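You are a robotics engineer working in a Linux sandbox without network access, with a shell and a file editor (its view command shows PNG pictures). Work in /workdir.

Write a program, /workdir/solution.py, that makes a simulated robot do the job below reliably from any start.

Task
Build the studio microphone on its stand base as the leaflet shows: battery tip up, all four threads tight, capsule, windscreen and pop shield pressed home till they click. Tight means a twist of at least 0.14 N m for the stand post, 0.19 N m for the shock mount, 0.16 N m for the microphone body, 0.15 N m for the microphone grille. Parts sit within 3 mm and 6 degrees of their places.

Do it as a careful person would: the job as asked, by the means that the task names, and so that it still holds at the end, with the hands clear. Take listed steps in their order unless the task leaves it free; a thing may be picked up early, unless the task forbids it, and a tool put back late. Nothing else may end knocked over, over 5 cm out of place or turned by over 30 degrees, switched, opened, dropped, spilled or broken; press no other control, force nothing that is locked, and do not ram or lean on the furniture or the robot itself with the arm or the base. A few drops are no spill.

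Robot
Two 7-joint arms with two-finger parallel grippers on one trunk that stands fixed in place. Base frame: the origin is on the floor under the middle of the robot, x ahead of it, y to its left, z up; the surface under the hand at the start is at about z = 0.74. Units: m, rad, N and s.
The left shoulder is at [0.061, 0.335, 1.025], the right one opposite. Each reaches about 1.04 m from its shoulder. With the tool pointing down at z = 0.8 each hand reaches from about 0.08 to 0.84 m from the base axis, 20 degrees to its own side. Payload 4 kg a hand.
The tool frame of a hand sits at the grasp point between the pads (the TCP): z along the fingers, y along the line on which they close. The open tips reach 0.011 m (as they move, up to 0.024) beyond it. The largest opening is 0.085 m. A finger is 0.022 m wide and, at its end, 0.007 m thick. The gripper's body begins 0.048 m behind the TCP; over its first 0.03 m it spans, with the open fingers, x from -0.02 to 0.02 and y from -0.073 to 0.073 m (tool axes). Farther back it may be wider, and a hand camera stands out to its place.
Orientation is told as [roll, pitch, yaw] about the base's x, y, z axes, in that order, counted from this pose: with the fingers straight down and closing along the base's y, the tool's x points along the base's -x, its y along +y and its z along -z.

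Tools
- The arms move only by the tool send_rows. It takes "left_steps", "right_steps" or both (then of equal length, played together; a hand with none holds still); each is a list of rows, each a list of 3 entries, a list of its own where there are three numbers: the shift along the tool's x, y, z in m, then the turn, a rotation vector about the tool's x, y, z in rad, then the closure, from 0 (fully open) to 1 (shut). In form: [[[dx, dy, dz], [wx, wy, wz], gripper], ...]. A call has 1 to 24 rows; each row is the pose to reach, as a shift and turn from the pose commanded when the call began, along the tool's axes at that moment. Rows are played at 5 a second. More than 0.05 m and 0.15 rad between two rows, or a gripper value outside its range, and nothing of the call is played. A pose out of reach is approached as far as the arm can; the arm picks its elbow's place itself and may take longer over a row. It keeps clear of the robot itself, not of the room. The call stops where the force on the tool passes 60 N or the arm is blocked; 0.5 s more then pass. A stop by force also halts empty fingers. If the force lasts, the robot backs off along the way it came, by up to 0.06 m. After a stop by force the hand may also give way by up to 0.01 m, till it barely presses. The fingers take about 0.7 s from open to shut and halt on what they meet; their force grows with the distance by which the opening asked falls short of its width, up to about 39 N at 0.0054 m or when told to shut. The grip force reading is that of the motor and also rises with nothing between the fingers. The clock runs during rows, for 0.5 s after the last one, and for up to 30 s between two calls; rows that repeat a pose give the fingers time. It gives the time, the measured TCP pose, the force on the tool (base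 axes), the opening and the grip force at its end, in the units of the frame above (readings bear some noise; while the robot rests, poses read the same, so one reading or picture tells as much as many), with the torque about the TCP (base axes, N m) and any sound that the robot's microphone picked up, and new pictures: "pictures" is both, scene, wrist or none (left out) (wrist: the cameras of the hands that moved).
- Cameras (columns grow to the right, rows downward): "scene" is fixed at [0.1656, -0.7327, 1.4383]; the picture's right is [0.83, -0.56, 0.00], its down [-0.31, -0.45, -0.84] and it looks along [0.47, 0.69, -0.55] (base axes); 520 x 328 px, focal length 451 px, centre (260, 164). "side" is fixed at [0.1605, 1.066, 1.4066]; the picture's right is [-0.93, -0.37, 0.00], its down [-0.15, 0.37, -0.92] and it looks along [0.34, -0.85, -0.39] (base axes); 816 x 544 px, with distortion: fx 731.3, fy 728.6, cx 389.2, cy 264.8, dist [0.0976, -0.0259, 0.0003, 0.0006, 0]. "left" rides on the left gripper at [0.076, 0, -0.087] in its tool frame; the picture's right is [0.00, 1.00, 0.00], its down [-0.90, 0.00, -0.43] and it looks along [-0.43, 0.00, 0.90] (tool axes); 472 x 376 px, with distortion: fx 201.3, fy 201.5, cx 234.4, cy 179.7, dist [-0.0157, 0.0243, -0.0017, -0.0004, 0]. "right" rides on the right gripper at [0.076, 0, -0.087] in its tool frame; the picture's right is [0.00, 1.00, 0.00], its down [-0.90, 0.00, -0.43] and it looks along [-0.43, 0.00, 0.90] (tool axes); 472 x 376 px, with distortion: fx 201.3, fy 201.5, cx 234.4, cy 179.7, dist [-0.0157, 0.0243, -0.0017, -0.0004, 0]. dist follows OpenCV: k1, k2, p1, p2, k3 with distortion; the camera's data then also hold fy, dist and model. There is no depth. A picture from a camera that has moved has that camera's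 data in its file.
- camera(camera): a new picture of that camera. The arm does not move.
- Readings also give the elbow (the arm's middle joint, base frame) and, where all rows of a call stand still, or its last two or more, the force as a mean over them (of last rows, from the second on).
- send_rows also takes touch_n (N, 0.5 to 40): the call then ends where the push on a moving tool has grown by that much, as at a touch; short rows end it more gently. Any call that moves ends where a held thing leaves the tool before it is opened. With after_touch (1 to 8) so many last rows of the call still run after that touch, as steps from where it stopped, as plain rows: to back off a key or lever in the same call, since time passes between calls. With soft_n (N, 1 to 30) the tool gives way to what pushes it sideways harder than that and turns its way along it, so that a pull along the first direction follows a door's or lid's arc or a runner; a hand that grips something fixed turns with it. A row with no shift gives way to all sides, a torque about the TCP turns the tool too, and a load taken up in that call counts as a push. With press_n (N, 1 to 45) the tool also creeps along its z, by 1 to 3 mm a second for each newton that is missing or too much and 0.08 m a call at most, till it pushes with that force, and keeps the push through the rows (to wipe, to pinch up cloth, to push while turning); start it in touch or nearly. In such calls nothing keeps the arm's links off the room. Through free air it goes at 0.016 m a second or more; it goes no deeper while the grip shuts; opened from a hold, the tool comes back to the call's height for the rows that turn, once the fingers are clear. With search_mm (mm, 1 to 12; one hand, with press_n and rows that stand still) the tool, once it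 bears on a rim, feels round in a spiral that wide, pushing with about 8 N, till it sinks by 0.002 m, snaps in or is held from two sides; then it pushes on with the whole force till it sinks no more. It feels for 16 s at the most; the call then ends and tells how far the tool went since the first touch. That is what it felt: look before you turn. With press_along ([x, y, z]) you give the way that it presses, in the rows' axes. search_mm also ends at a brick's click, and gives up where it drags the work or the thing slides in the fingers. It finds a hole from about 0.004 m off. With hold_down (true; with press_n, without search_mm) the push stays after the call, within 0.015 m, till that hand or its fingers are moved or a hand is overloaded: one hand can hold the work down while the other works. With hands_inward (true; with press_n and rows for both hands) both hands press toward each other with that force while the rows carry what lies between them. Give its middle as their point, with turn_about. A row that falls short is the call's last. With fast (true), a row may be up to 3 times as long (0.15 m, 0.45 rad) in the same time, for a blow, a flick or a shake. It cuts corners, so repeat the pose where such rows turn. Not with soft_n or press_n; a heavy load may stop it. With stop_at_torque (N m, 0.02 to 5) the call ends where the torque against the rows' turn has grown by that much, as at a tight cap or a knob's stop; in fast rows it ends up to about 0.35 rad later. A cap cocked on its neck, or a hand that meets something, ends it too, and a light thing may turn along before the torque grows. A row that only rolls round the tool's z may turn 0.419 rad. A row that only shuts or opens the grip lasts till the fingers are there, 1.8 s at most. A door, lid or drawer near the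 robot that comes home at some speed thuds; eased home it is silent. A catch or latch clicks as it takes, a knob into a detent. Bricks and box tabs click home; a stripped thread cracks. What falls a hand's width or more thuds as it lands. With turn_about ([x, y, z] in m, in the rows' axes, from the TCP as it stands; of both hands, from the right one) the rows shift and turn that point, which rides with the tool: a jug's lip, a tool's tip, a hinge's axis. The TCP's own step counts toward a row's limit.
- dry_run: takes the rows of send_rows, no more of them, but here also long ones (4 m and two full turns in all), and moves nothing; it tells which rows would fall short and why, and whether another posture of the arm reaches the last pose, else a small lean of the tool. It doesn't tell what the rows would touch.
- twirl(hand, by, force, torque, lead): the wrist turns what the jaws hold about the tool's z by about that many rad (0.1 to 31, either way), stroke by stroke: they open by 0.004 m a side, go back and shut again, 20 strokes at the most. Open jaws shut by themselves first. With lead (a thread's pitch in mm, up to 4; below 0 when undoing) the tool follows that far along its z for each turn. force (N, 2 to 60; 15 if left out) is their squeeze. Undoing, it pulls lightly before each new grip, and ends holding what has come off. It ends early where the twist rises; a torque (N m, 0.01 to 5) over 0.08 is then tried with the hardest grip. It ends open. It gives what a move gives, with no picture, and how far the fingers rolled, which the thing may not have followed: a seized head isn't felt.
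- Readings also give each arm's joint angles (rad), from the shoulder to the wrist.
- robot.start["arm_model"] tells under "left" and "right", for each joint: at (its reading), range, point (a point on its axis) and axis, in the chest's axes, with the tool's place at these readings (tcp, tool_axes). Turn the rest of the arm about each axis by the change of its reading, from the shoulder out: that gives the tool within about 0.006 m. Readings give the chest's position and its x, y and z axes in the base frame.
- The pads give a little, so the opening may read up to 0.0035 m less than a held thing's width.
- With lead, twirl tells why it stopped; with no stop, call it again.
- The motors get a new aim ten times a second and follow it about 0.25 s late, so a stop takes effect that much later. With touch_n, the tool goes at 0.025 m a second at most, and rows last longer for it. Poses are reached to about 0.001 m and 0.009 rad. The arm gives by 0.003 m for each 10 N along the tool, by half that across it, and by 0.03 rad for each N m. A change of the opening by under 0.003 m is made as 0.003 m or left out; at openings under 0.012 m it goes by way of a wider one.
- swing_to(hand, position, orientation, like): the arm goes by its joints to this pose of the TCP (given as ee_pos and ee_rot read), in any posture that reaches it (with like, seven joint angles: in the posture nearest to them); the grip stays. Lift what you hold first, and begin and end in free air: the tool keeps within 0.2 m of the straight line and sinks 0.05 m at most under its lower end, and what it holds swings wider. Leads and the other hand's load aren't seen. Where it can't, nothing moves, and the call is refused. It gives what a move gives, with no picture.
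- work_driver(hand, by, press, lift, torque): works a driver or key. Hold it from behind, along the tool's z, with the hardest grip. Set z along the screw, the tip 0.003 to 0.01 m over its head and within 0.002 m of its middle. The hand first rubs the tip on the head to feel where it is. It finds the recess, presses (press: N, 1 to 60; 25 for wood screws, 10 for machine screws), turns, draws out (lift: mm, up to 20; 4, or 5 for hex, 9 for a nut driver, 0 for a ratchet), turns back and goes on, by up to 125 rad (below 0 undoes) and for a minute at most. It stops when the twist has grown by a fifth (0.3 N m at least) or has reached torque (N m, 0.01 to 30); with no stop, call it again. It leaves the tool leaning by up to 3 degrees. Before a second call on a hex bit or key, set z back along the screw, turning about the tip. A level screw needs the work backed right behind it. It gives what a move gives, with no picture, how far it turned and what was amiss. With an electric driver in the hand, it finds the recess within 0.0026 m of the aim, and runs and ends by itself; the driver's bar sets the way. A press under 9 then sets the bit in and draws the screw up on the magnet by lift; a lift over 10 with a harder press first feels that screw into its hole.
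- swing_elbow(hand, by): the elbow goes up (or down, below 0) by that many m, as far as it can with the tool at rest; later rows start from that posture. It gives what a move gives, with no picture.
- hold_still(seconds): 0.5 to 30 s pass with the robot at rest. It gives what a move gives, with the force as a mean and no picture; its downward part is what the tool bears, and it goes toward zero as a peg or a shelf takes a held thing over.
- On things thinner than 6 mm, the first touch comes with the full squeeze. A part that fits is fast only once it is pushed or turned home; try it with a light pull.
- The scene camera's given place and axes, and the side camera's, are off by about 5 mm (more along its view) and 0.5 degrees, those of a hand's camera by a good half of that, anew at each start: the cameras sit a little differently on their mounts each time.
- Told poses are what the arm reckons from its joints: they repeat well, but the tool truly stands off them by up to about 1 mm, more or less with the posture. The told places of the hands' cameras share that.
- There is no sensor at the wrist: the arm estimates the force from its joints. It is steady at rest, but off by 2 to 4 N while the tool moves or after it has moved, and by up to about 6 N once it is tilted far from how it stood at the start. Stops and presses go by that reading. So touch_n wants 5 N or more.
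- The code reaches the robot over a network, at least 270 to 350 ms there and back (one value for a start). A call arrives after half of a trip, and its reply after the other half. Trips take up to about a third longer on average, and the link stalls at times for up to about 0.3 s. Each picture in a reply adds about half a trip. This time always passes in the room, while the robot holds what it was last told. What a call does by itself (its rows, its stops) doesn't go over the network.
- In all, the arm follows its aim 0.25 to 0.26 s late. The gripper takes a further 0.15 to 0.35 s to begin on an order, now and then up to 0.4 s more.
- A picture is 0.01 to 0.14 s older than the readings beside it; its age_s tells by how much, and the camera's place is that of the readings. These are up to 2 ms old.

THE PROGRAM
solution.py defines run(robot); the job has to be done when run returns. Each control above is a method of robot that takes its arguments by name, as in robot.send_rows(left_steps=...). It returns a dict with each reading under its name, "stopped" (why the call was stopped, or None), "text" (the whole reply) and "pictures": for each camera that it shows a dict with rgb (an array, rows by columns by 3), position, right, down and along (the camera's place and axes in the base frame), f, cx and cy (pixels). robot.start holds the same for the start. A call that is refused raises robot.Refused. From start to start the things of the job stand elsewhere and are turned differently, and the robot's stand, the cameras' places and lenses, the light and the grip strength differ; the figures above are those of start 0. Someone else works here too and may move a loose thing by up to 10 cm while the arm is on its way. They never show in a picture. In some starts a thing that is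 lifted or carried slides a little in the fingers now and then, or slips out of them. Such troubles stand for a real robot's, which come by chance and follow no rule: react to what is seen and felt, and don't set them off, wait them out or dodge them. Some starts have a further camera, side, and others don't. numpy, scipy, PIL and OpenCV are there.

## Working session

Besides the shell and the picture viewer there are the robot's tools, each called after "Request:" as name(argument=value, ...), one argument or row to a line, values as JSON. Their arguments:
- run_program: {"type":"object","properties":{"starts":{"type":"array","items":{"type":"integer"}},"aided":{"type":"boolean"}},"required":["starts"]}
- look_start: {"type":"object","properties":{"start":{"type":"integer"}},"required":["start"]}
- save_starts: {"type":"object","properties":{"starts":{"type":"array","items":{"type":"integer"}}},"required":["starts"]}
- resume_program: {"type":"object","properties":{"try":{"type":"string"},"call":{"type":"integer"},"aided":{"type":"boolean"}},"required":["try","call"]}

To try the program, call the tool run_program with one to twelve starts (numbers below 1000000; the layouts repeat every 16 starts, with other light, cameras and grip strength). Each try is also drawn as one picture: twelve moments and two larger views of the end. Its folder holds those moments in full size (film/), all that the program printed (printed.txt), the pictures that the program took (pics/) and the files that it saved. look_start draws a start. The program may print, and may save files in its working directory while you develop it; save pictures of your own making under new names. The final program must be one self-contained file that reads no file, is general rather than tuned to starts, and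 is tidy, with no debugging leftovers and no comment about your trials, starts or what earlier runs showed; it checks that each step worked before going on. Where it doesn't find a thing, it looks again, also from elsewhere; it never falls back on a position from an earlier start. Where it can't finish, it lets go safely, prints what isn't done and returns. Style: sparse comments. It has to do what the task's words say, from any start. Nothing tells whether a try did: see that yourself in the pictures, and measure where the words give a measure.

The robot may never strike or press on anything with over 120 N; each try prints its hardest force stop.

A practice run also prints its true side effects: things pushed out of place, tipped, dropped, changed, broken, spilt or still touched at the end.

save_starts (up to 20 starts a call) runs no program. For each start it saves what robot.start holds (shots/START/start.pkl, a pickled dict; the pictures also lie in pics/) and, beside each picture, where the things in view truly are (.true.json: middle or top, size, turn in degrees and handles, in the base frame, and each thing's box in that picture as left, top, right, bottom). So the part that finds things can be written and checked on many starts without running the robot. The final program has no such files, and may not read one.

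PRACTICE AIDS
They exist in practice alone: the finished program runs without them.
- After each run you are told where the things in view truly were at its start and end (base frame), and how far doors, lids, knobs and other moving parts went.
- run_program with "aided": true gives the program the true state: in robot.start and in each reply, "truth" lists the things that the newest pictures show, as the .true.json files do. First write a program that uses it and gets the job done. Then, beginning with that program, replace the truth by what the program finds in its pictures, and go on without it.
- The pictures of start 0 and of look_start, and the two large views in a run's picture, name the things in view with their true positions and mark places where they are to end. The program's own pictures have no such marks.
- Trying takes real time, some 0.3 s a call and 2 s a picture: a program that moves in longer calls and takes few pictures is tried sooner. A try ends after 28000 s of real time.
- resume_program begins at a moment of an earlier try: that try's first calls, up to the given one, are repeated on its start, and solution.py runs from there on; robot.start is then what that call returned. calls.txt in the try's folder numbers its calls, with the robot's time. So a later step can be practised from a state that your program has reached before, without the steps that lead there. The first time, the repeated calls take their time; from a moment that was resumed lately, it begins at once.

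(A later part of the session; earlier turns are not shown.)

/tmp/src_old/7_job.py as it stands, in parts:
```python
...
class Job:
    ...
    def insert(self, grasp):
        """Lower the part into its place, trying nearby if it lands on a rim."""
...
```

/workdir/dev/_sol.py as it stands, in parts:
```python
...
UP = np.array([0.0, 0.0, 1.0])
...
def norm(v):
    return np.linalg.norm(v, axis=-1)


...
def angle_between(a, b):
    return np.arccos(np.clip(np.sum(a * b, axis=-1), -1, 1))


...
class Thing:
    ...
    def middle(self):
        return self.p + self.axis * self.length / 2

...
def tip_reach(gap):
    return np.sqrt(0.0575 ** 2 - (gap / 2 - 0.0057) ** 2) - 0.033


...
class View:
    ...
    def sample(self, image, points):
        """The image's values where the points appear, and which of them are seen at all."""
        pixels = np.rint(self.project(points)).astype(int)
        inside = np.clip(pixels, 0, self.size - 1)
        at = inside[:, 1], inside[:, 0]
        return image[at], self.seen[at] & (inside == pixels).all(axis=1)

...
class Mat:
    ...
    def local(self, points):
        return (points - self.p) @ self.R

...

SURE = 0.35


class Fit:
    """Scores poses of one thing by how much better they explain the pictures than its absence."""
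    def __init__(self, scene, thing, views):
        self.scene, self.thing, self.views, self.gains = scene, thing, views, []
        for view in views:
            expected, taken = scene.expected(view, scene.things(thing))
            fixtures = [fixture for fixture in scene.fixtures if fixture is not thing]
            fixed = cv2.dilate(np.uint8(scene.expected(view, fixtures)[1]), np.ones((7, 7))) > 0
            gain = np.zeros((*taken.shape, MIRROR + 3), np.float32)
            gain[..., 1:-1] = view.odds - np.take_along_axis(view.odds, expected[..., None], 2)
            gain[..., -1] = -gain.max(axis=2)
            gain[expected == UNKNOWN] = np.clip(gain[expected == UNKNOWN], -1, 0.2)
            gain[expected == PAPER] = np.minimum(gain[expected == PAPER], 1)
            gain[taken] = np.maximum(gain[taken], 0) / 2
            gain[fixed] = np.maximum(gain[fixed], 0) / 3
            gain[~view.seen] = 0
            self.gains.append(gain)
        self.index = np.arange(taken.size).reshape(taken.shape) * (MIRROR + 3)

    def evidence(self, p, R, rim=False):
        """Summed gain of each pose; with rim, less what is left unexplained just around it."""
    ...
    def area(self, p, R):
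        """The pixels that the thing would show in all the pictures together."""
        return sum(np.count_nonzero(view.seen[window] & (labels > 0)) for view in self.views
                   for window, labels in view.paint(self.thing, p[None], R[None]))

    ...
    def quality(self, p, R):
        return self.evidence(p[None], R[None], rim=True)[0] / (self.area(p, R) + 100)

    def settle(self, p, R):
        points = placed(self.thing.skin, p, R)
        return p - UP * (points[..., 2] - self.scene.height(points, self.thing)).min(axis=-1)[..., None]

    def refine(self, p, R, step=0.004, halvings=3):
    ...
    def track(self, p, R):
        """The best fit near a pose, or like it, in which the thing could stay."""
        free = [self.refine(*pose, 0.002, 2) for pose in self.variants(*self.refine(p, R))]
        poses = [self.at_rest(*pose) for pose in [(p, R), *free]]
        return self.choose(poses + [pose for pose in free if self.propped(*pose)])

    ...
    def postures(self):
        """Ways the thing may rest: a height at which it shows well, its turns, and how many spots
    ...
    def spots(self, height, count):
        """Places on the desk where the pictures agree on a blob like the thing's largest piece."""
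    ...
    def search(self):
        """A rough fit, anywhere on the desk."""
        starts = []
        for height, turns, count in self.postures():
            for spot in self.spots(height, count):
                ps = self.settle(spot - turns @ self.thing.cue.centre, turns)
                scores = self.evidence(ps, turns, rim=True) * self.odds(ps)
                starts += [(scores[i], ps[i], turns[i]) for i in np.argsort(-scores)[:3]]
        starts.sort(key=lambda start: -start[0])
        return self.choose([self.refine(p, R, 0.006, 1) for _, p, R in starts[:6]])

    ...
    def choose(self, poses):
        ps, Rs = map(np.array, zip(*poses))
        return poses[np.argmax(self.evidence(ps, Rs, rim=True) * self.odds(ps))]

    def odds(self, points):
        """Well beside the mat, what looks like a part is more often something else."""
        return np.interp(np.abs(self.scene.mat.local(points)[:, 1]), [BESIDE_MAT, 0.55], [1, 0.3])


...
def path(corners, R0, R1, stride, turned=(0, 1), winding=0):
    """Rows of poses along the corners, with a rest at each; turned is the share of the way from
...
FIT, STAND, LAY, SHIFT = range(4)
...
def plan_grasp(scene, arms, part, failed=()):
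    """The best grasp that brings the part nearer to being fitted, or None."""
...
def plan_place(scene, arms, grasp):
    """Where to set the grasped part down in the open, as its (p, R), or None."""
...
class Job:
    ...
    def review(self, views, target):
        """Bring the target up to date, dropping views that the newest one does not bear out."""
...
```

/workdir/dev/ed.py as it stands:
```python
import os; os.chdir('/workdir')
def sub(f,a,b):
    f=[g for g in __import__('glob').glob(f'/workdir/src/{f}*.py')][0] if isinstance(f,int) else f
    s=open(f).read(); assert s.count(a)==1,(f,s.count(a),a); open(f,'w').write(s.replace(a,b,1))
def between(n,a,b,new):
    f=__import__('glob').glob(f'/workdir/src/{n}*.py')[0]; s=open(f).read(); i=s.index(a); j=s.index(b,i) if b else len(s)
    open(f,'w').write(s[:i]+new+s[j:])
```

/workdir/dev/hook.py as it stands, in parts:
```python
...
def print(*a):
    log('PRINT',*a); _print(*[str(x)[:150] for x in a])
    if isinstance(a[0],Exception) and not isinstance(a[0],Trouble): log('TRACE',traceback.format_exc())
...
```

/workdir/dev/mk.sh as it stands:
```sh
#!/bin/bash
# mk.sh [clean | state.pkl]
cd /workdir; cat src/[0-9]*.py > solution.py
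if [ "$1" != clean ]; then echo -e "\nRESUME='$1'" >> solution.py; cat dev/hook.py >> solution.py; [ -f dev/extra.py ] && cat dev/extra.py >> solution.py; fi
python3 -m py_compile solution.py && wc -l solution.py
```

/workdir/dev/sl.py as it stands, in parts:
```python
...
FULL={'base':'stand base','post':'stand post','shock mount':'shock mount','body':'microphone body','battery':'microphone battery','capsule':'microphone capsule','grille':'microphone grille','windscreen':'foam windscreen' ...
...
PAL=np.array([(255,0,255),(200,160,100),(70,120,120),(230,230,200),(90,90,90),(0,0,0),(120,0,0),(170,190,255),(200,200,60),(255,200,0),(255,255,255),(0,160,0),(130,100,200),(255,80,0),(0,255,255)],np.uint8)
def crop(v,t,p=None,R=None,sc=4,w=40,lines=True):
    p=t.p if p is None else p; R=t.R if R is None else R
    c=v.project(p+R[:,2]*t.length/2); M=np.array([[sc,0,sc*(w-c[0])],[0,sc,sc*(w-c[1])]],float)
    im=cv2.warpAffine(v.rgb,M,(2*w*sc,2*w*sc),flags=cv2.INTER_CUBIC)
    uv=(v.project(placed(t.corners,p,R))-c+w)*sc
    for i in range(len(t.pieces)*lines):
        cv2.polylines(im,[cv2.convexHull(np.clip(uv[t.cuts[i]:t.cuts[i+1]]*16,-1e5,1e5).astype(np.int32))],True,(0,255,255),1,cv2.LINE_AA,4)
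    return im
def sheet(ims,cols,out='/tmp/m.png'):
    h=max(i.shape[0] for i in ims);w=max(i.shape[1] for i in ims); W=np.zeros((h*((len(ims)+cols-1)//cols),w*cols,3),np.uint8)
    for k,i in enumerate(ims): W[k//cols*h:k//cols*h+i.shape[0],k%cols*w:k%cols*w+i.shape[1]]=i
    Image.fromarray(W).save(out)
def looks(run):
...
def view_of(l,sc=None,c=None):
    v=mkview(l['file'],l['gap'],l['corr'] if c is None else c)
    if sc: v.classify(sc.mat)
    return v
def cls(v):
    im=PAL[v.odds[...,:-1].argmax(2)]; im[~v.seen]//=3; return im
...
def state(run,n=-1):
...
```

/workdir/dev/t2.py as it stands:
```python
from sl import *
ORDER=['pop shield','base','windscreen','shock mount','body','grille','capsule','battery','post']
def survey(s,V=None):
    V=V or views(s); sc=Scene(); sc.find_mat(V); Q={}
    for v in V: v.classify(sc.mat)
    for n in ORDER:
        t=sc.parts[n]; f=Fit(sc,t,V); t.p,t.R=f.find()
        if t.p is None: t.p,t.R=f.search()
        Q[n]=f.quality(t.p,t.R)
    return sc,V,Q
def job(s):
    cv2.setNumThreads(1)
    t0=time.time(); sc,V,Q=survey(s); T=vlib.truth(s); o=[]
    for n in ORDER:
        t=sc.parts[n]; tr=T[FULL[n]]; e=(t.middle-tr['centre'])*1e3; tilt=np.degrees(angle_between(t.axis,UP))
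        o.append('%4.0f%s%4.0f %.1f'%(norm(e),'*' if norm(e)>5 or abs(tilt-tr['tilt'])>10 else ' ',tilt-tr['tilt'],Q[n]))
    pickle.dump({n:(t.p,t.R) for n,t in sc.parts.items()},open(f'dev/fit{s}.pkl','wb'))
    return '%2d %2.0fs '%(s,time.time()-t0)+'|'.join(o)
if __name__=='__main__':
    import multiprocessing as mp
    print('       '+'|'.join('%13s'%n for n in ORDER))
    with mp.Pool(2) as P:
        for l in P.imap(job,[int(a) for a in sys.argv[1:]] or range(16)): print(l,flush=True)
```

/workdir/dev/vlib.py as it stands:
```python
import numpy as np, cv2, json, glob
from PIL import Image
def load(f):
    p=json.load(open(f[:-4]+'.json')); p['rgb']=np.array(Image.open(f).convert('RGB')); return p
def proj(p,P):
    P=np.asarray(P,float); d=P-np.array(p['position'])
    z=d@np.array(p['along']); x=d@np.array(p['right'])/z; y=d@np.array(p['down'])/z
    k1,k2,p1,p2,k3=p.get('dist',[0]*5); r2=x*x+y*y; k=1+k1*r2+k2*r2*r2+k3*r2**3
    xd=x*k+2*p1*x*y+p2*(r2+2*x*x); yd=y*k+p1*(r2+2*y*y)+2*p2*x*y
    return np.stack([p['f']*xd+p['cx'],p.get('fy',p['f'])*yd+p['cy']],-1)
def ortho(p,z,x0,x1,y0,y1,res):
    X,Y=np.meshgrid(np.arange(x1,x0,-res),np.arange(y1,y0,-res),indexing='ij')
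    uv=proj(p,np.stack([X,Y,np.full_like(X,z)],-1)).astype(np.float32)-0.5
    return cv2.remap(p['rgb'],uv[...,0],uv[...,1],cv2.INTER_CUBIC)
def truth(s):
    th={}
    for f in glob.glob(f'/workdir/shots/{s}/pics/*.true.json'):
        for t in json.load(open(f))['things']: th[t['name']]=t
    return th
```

```bash
cd /workdir && export OMP_NUM_THREADS=1 OPENBLAS_NUM_THREADS=1 && cat > /tmp/a.py <<'E'
import sys; sys.path.insert(0,'/workdir/dev')
from sl import *
import t2
ims=[]
for s in (14,13,15):
    sc,V,Q=t2.survey(s); T=vlib.truth(s); tr=T[FULL['battery']]
    t=sc.parts['battery']; c=np.array(tr['centre']); print(s,tr['centre'],tr['tilt'],sc.mat.local(c).round(3), t.middle.round(3))
    if tr['tilt']<10:
        p,R=c-UP*.025,np.eye(3)
    else: p,R=t.p,t.R
    f=Fit(sc,t,V); print('q at truth',f.quality(p,R), f.quality(*f.track(p,R)))
    for v in V:
        if v.sample(v.seen,c[None])[1][0]: ims.append(crop(v,t,p,R,4,20,False))
    while len(ims)%8: ims.append(ims[-1]*0)
sheet(ims,8)
E
python3 /tmp/a.py
```

```text
14 [0.57, -0.305, 0.777] 0 [ 0.002 -0.232  0.025] [ 0.463 -0.462  0.75 ]
q at truth -0.7192122332255045 0.9675904621833906
13 [0.503, -0.125, 0.777] 0 [-0.002 -0.034  0.025] [ 0.503 -0.123  0.777]
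q at truth 0.640094067747341 0.8923206085983836
15 [0.562, -0.039, 0.777] 0 [ 0.001 -0.108  0.025] [ 0.56  -0.046  0.777]
q at truth -0.31689631744782387 0.9056619951801915
```

View /tmp/m.png

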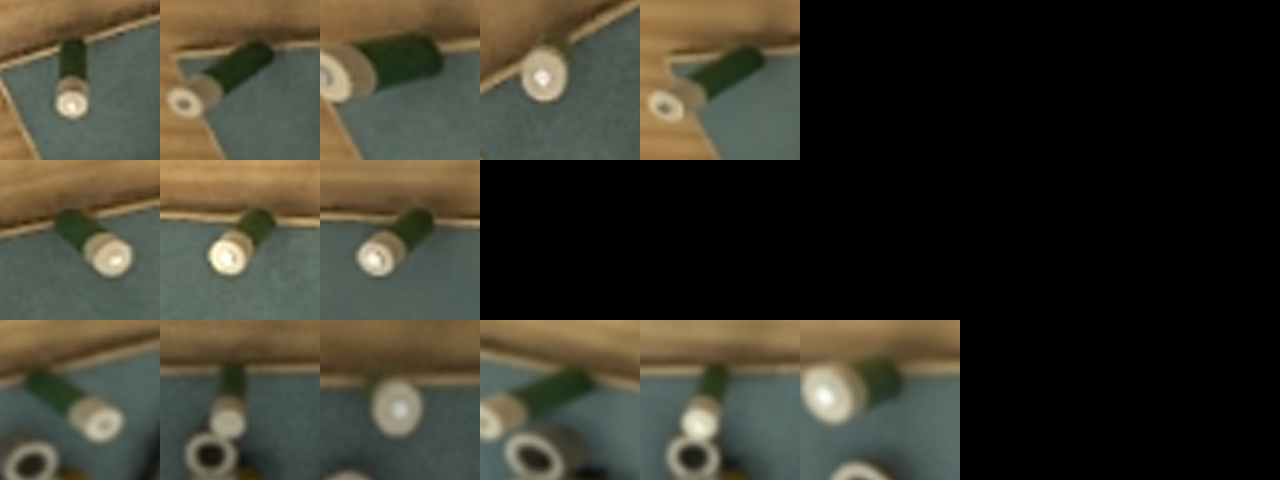

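```bash
cd /workdir && export OMP_NUM_THREADS=1 OPENBLAS_NUM_THREADS=1 && cat > /tmp/a.py <<'E'
import sys; sys.path.insert(0,'/workdir/dev')
from sl import *
import t2
np.set_printoptions(precision=3,suppress=True,linewidth=200)
s=14
sc,V,Q=t2.survey(s); T=vlib.truth(s); tr=T[FULL['battery']]
t=sc.parts['battery']; c=np.array(tr['centre']); t.p=None
f=Fit(sc,t,V)
for height,turns,count in f.postures():
    for spot in f.spots(height,count):
        ps=f.settle(spot-turns@t.cue.centre,turns); e=f.evidence(ps,turns,rim=True)*f.odds(ps)
        print('%.3f'%height,spot,'d %.3f'%norm(spot[:2]-c[:2]),np.sort(e)[::-1][:3],np.argsort(-e)[:3])
p,R=f.track(c-UP*.025,np.eye(3)); print(p,f.evidence(p[None],R[None],rim=True),f.area(p,R))
ims=[]
for v,g in zip(V,f.gains):
    if v.sample(v.seen,c[None])[1][0]:
        rgb=v.rgb
        ims.append(crop(v,t,p,R,5,20,True)); v.rgb=cls(v); ims.append(crop(v,t,p,R,5,20,False)); v.rgb=PAL[v.ground]; ims.append(crop(v,t,p,R,5,20,True))
sheet(ims,6)
E
python3 /tmp/a.py
```

```text
0.010 [ 0.573 -0.313  0.762] d 0.009 [ -564.481 -1731.177 -1855.193] [16 17  5]
0.010 [ 0.456 -0.459  0.75 ] d 0.192 [ -44.966 -110.396 -166.19 ] [ 8  7 17]
0.010 [ 0.506 -0.464  0.75 ] d 0.172 [-215.948 -344.416 -430.801] [17 16 15]
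0.010 [ 0.505 -0.505  0.75 ] d 0.210 [-543.784 -588.493 -614.151] [3 8 4]
0.010 [ 0.455 -0.504  0.75 ] d 0.230 [-191.472 -229.073 -233.315] [ 7  0 15]
0.010 [ 0.489 -0.501  0.75 ] d 0.212 [-179.782 -369.248 -417.999] [15  0 14]
0.050 [ 0.439 -0.435  0.79 ] d 0.185 [-467.506 -619.649] [1 0]
0.050 [ 0.489 -0.441  0.79 ] d 0.158 [-1139.39  -1847.991] [1 0]
0.050 [ 0.459 -0.439  0.79 ] d 0.174 [-1189.455 -1991.213] [1 0]
0.050 [ 0.487 -0.471  0.79 ] d 0.186 [ -709.86  -1211.088] [1 0]
[ 0.566 -0.309  0.752] [1191.104] 1131
```

View /tmp/m.png

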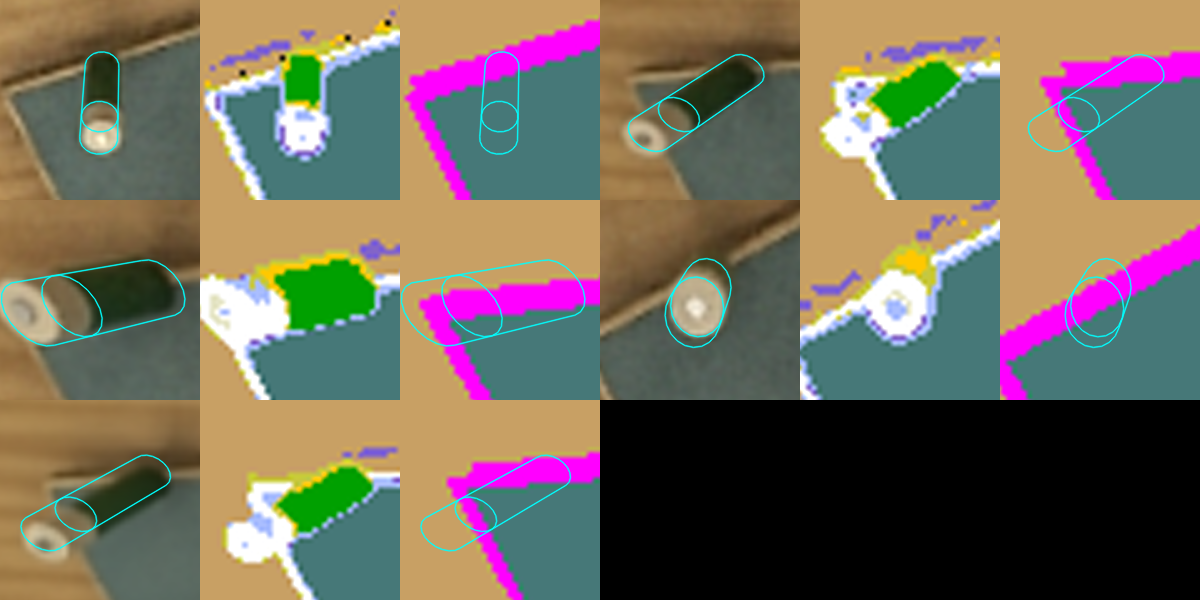

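```bash
cd /workdir && export OMP_NUM_THREADS=1 OPENBLAS_NUM_THREADS=1 && cat > /tmp/e.py <<'E'
import sys; sys.path.insert(0,'/workdir/dev')
from ed import *
sub(4,'''        starts.sort(key=lambda start: -start[0])
        return self.choose([self.refine(p, R, 0.006, 1) for _, p, R in starts[:6]])''','''        starts[2:] = sorted(starts[2:], key=lambda start: -start[0])
        return self.choose([self.refine(p, R, 0.006, 1) for _, p, R in starts[:8]])''')
sub(4,'''SURE = 0.35
''','''SURE = 0.35
# Against an unknown backdrop, only the battery's green is rare enough to count for much.
UNKNOWN_GAIN = np.where(np.arange(MIRROR + 3) == 1 + GREEN, 2.0, 0.2)
''')
sub(4,"np.clip(gain[expected == UNKNOWN], -1, 0.2)","np.clip(gain[expected == UNKNOWN], -1, UNKNOWN_GAIN)")
E
python3 /tmp/e.py; time python3 dev/t2.py 5 11 13 14 15 1 9 10; cat dev/bench.py dev/t9.py
```

```text
          pop shield|         base|   windscreen|  shock mount|         body|       grille|      capsule|      battery|         post
 5 16s    1   -2 2.4|   2    0 3.4|   4    0 3.2|   3    1 2.3|   4   -1 2.1|   1    0 2.0|   0   -0 1.8|   2    0 1.9|   9* -13 1.2
11 15s    3   -2 2.2|   1    0 2.8|   1    0 2.5|   3    0 2.1|   1   -1 2.0|   1    1 2.6|   5   -1 1.4|   4    0 1.1|   3    0 1.1
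13 15s    1   -1 2.5|   3   -3 3.0|   2    0 3.2|   1    0 2.4|   1   -1 2.7|   1    0 2.8|   0    0 2.2|   2    0 1.3|   1   -0 2.0
14 14s    4   -1 2.4|   3    0 3.2|   4    0 2.6|   4    2 1.9|   2   -1 2.9|   5    1 2.7|   6* -11 1.7|   5*   0 1.3|   3   -0 2.1
15 16s    4   -1 2.4|   6*   0 3.3|   5*  -1 3.1|   5*   0 2.6|   6*  -1 2.1|   4    0 2.2|   5  -10 2.3|   6*   0 1.2|   4   -0 1.2
 1 16s    2    1 2.2|   5   -1 3.0|   3    0 2.9|   5*   2 2.2|   4   -1 2.1|   3    1 2.4|   4    0 1.7|   3    0 1.3|   5    0 1.7
 9 17s    5    0 2.3|   3    0 3.5|   1    0 3.0|   4    0 2.2|   6*  -1 2.4|   4    2 2.5|   2    0 2.3|   3    0 2.4|   3    8 1.7
10 17s    4   -1 2.5|   1    0 3.5|   1    0 3.3|   3    0 2.4|   2   -1 2.4|   1   -6 2.2|   3   -0 2.1|   1    0 1.7|   2    5 2.2
"""re-run the near reviews of recorded runs: bench.py 'part,part' runs...; prints the bad ones"""
from sl import *
import os,re
EXTRA={('036_start111',133):(.539,.201,.758),('036_start111',136):(.539,.201,.758),('036_start105',80):(.443,-.146,.758),('036_start105',84):(.443,-.146,.758),('036_start105',86):(.443,-.146,.758),('036_start105',89):(.443,-.146,.758),
 ('036_start101',83):(.450,.295,.763),('036_start101',85):(.450,.295,.763),('036_start107',84):(.494,.153,.751),('036_start107',86):(.494,.153,.751),
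 **{('036_start101',k):(.393,.185,.766) for k in (100,102,137,167,171)}}
def job(d):
    cv2.setNumThreads(1); out=[]; run=os.path.basename(d)
    if not os.path.exists(d+'/looks.pkl'): return out
    try: L=looks(d)
    except Exception: return out
    K=list(L); prev=None
    PICKS=[int(l.split()[0]) for l in open(d+'/log.txt') if ' pick ' in l]
    if run=='027_start4': return out
    try: clutter=state(run)[0].mat.clutter
    except Exception: clutter=None
    for line in open(d+'/log.txt'):
        m=re.match(r' *(\d+) +\d+ review (\d) (.*?) (at|LOST)',line)
        if ' pick ' in line: prev=None
        if not m: continue
        k,name=int(m[1]),m[3]
        if k not in L: continue
        two=prev and prev[1]==name and K.index(prev[0])==K.index(k)-1 and prev[2]=='at'; ks=[prev[0],k] if two else [k]; prev=k,name,m[4]
        if name not in NAMES: continue
        l=L[k]; t=(l['truth'] or {}).get(FULL[name]); c=t['centre'] if t else EXTRA.get((run,k))
        if c is None: continue
        sc=scene_of(l); sc.mat.clutter=clutter; part=sc.parts[name]; vs=[view_of(L[j],sc) for j in ks]
        j=object.__new__(S.Job); j.scene=sc; j.review(vs,part)
        vis=vs[-1].sample(vs[-1].seen,np.array([c]))[1][0] and (np.array(c)-vs[-1].p)@vs[-1].R[:,2]>0
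        if not vis:
            if part.p is not None and norm(part.middle-c)>.03: out.append((name,run,k,0,norm(part.middle-c)*1e3,Fit(sc,part,vs).quality(part.p,part.R)*10,0,0))
            continue
        if part.p is None: out.append((name,run,k,len(ks),999,0,0,0)); continue
        m=part.p+part.axis*(.036 if name=='base' else part.length)/2; tilt=np.degrees(angle_between(part.axis,UP))
        nk=min([x for x in PICKS if x>k]+[10**6]); kk=max(x for x in K if x<nk); ref=L[kk]['parts'].get(name); dt=abs(tilt-t['tilt']) if t else 0
        if dt<12 and 45<tilt<135 and ref and ref[0] is not None and ref[1][:,2]@part.axis<-.5: dt=181
        out.append((name,run,k,len(ks),norm(m-c)*1e3,dt,Fit(sc,part,vs).quality(part.p,part.R),tilt))
    return out
NAMES=list(SHAPES) if sys.argv[1]=='all' else sys.argv[1].split(',')
if __name__=='__main__':
    import multiprocessing as mp
    runs=[d for r in sys.argv[2:] for d in sorted(glob.glob(f'/workdir/runs/{r}*'))]
    with mp.Pool(2) as P: out=sum(P.map(job,runs,1),[])
    for n in NAMES:
        for v in (0,1,2):
            o=[x for x in out if x[0]==n and x[3]==v]
            if not o: continue
            a=np.array([x[4:] for x in o]); bad=[x for x in o if x[4]>5.5 or x[5]>12]
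            print('%-11s %dv n=%d med %.1f p90 %.1f qmed %.1f bad %d:'%(n,v,len(o),np.median(a[:,0]),np.percentile(a[:,0],90),np.median(a[:,2]),len(bad)),' '.join('%s/%d:%.0f,%.0f'%(x[1].replace('_start','.')[1:],x[2],x[4],x[5]) for x in bad[:14]))
"""grasp planner fuzz: parts rolled up against things. python3 dev/t9.py first last"""
import mock; from mock import *
def case(seed):
    r=Mock(seed); T=r.sc; rng=r.rng; b=T.base; names=list(SEATS)
    b.p=T.mat.p+T.mat.R@[-.125,rng.choice([-.04,-.04,-.1,.04]),0]; b.p[2]=DESK; b.R=turn(UP*SOCKET_HEADING); T.fitted.append(b)
    k=rng.integers(7)
    for n in names[:k]: T.join(T.parts[n])
    for n in names[k+1:-1]:
        t=T.parts[n]
        if b.distance(placed(t.skin,t.p,t.R)).min()<.02: r.throw(t,.1,False)
    t=T.parts[names[k]]; p0=t.p
    for _ in range(200):
        f=rng.random(); t.p=f*p0+(1-f)*b.p; r.throw(t,.06,True)
        if abs(t.axis[2])>.5: continue
        d=np.cross(t.axis,UP)*rng.choice([-1,1])*.001; what=None
        for i in range(120):
            sk=placed(t.skin,t.p+d,t.R); loc=T.mat.local(sk)
            if (sk[:,2]-T.mat.height(sk)).min()<-.001: what='edge'
            elif T.from_walls(sk).min()<0: what='wall'
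            else:
                for o in T.things(t):
                    if o.distance(sk).min()<0: what=o.name
            if what: break
            t.p=t.p+d; r.rest(t)
        if what and np.ptp(T.mat.height(placed(t.skin,t.p,t.R)))==0 or what=='edge': break
    return r,t,what
def go(seed):
    r,t,what=case(seed); t0=time.time(); g=plan_grasp(r.sc,r.arms,t); s=''
    if g:
        sp=[placed_spheres(hand_spheres(w),g.p,g.R) for w in(g.opening,g.width)]
        s='%s w%.0f m%.0f lean%.0f clear %.1f head %.1f'%('FSLX'[g.use],g.width*1e3,(g.opening-g.width)*500,np.degrees(angle_between(g.R[:,2],-UP)),1e3*min(r.sc.clearance(x,t) for x in sp),1e3*min(r.sc.headroom(x) for x in sp))
    return seed,t.name,what,np.round(r.sc.mat.local(t.middle)[:2],2).tolist(),s,round(time.time()-t0,1)
if __name__=='__main__':
    import multiprocessing as mp
    with mp.Pool(2) as P: out=P.map(go,range(int(sys.argv[1]),int(sys.argv[2])+1))
    bad=[o for o in out if not o[4] or float(o[4].split()[-3])<.5 or float(o[4].split()[-1])<.3]
    for o in sorted(bad,key=lambda o:(o[2] or '',o[1])): print(*o)
    import collections; print(len(bad),'of',len(out),collections.Counter(o[2] for o in out),'time',max(o[5] for o in out),np.mean([o[5] for o in out]))
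real	1m4.528s
user	1m59.804s
sys	0m4.126s
```

```bash
cd /workdir && export OMP_NUM_THREADS=1 OPENBLAS_NUM_THREADS=1 && time python3 dev/mock.py 0 1 && time python3 dev/mock.py 2 3 0.15 2
```

```text
0 ok 456c 167s 
1 ok 430c 146s 
2 ok 439c 176s 
3 ok 416c 125s 
real	2m50.950s
user	5m5.457s
sys	0m7.937s

real	3m0.105s
user	4m53.850s
sys	0m7.278s
```

```bash
cd /workdir && export OMP_NUM_THREADS=1 OPENBLAS_NUM_THREADS=1 && (time timeout 550 python3 dev/bench.py windscreen,"shock mount",battery 031) 2>&1 | tail -15; ls runs/036_start111/*.pkl runs/036_start107/*.pkl
```

```text
windscreen  1v n=18 med 1.7 p90 2.7 qmed 3.5 bad 0: 
windscreen  2v n=18 med 1.6 p90 2.1 qmed 3.4 bad 0: 
shock mount 1v n=26 med 1.6 p90 2.3 qmed 2.7 bad 0: 
shock mount 2v n=26 med 1.4 p90 2.2 qmed 2.7 bad 0: 
battery     1v n=20 med 1.1 p90 2.3 qmed 2.7 bad 0: 
battery     2v n=20 med 1.1 p90 1.9 qmed 2.9 bad 0: 

real	0m51.681s
user	1m32.833s
sys	0m7.125s
runs/036_start107/looks.pkl
runs/036_start107/state000.pkl
runs/036_start107/state153.pkl
runs/036_start107/state195.pkl
runs/036_start107/state238.pkl
runs/036_start107/state281.pkl
runs/036_start107/state323.pkl
runs/036_start111/looks.pkl
runs/036_start111/state000.pkl
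runs/036_start111/state1054.pkl
runs/036_start111/state1242.pkl
runs/036_start111/state262.pkl
runs/036_start111/state320.pkl
runs/036_start111/state500.pkl
runs/036_start111/state699.pkl
runs/036_start111/state870.pkl
```

```bash
cd /workdir && export OMP_NUM_THREADS=1 OPENBLAS_NUM_THREADS=1 && cat > /tmp/a.py <<'E'
import sys; sys.path.insert(0,'/workdir/dev')
from sl import *
np.set_printoptions(precision=3,suppress=True,linewidth=200)
def walk(sc,arms,part,n=4):
    for _ in range(n):
        g=plan_grasp(sc,arms,part)
        if g is None: print('  none'); return
        print('  ',part.name,part.p,g.arm.hand,'FSLX'[g.use],'a%.0f lean %.0f m%.0f'%(np.degrees(angle_between(-g.R[:,2],part.axis)),np.degrees(angle_between(-g.R[:,2],UP)),(g.opening-g.width)*500),'tip-axis',((g.p+g.R[:,2]*tip_reach(g.width)-part.p)@part.R*1e3).round(1))
        if g.use==FIT: return
        part.p,part.R=plan_place(sc,arms,g)
        if g.use==STAND: part.stood.append(part.p)
sc,arms=state('036_start111',500); print(sc.parts['body'].p); walk(sc,arms,sc.parts['body'])
L=looks('036_start107'); sc,arms=state('036_start107',153); l=L[86]; 
for n,(p,R) in l['parts'].items(): sc.parts[n].p,sc.parts[n].R=p,R
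v=[view_of(L[k],sc) for k in (84,86)]; j=object.__new__(S.Job); j.scene=sc; j.review(v,sc.parts['post']); print(sc.parts['post'].middle)
walk(sc,arms,sc.parts['post'])
E
python3 /tmp/a.py; time python3 dev/t9.py 0 99
```

```text
[0.611 0.116 0.752]
   body [0.611 0.116 0.752] left S a0 lean 0 m12 tip-axis [ 0.  0. 42.]
   body [0.612 0.076 0.752] right F a0 lean 0 m12 tip-axis [ 0.  0. 42.]
[0.493 0.152 0.751]
   post [0.49  0.126 0.751] right L a90 lean 0 m12 tip-axis [-4. -0. 26.]
   post [ 0.584 -0.082  0.763] right S a68 lean 22 m12 tip-axis [-4.6  0.  20.1]
   post [ 0.562 -0.109  0.752] right F a0 lean 0 m12 tip-axis [ 0.  0. 20.]
92 capsule edge [-0.02, -0.03] S w26 m4 lean26 clear 18.0 head 0.2 1.1
3 post edge [-0.02, 0.01] S w22 m12 lean26 clear 8.5 head -0.3 0.7
44 post edge [-0.02, 0.01] S w22 m12 lean26 clear 56.0 head -0.3 0.6
59 capsule grille [0.16, -0.18] S w26 m4 lean26 clear -1.0 head 3.5 0.8
68 battery wall [0.24, 0.05] S w14 m4 lean22 clear -0.3 head 2.9 0.7
5 of 100 Counter({'edge': 34, 'base': 32, 'small ring': 10, 'large ring': 9, 'wall': 7, 'grille': 4, 'holder': 2, 'battery': 1, 'windscreen': 1}) time 4.2 1.9070000000000003
real	1m43.165s
user	3m18.381s
sys	0m2.328s
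```

```bash
cd /workdir && dev/mk.sh && rm -rf /tmp/src_037 && cp -r src /tmp/src_037
```

```text
1795 solution.py
```

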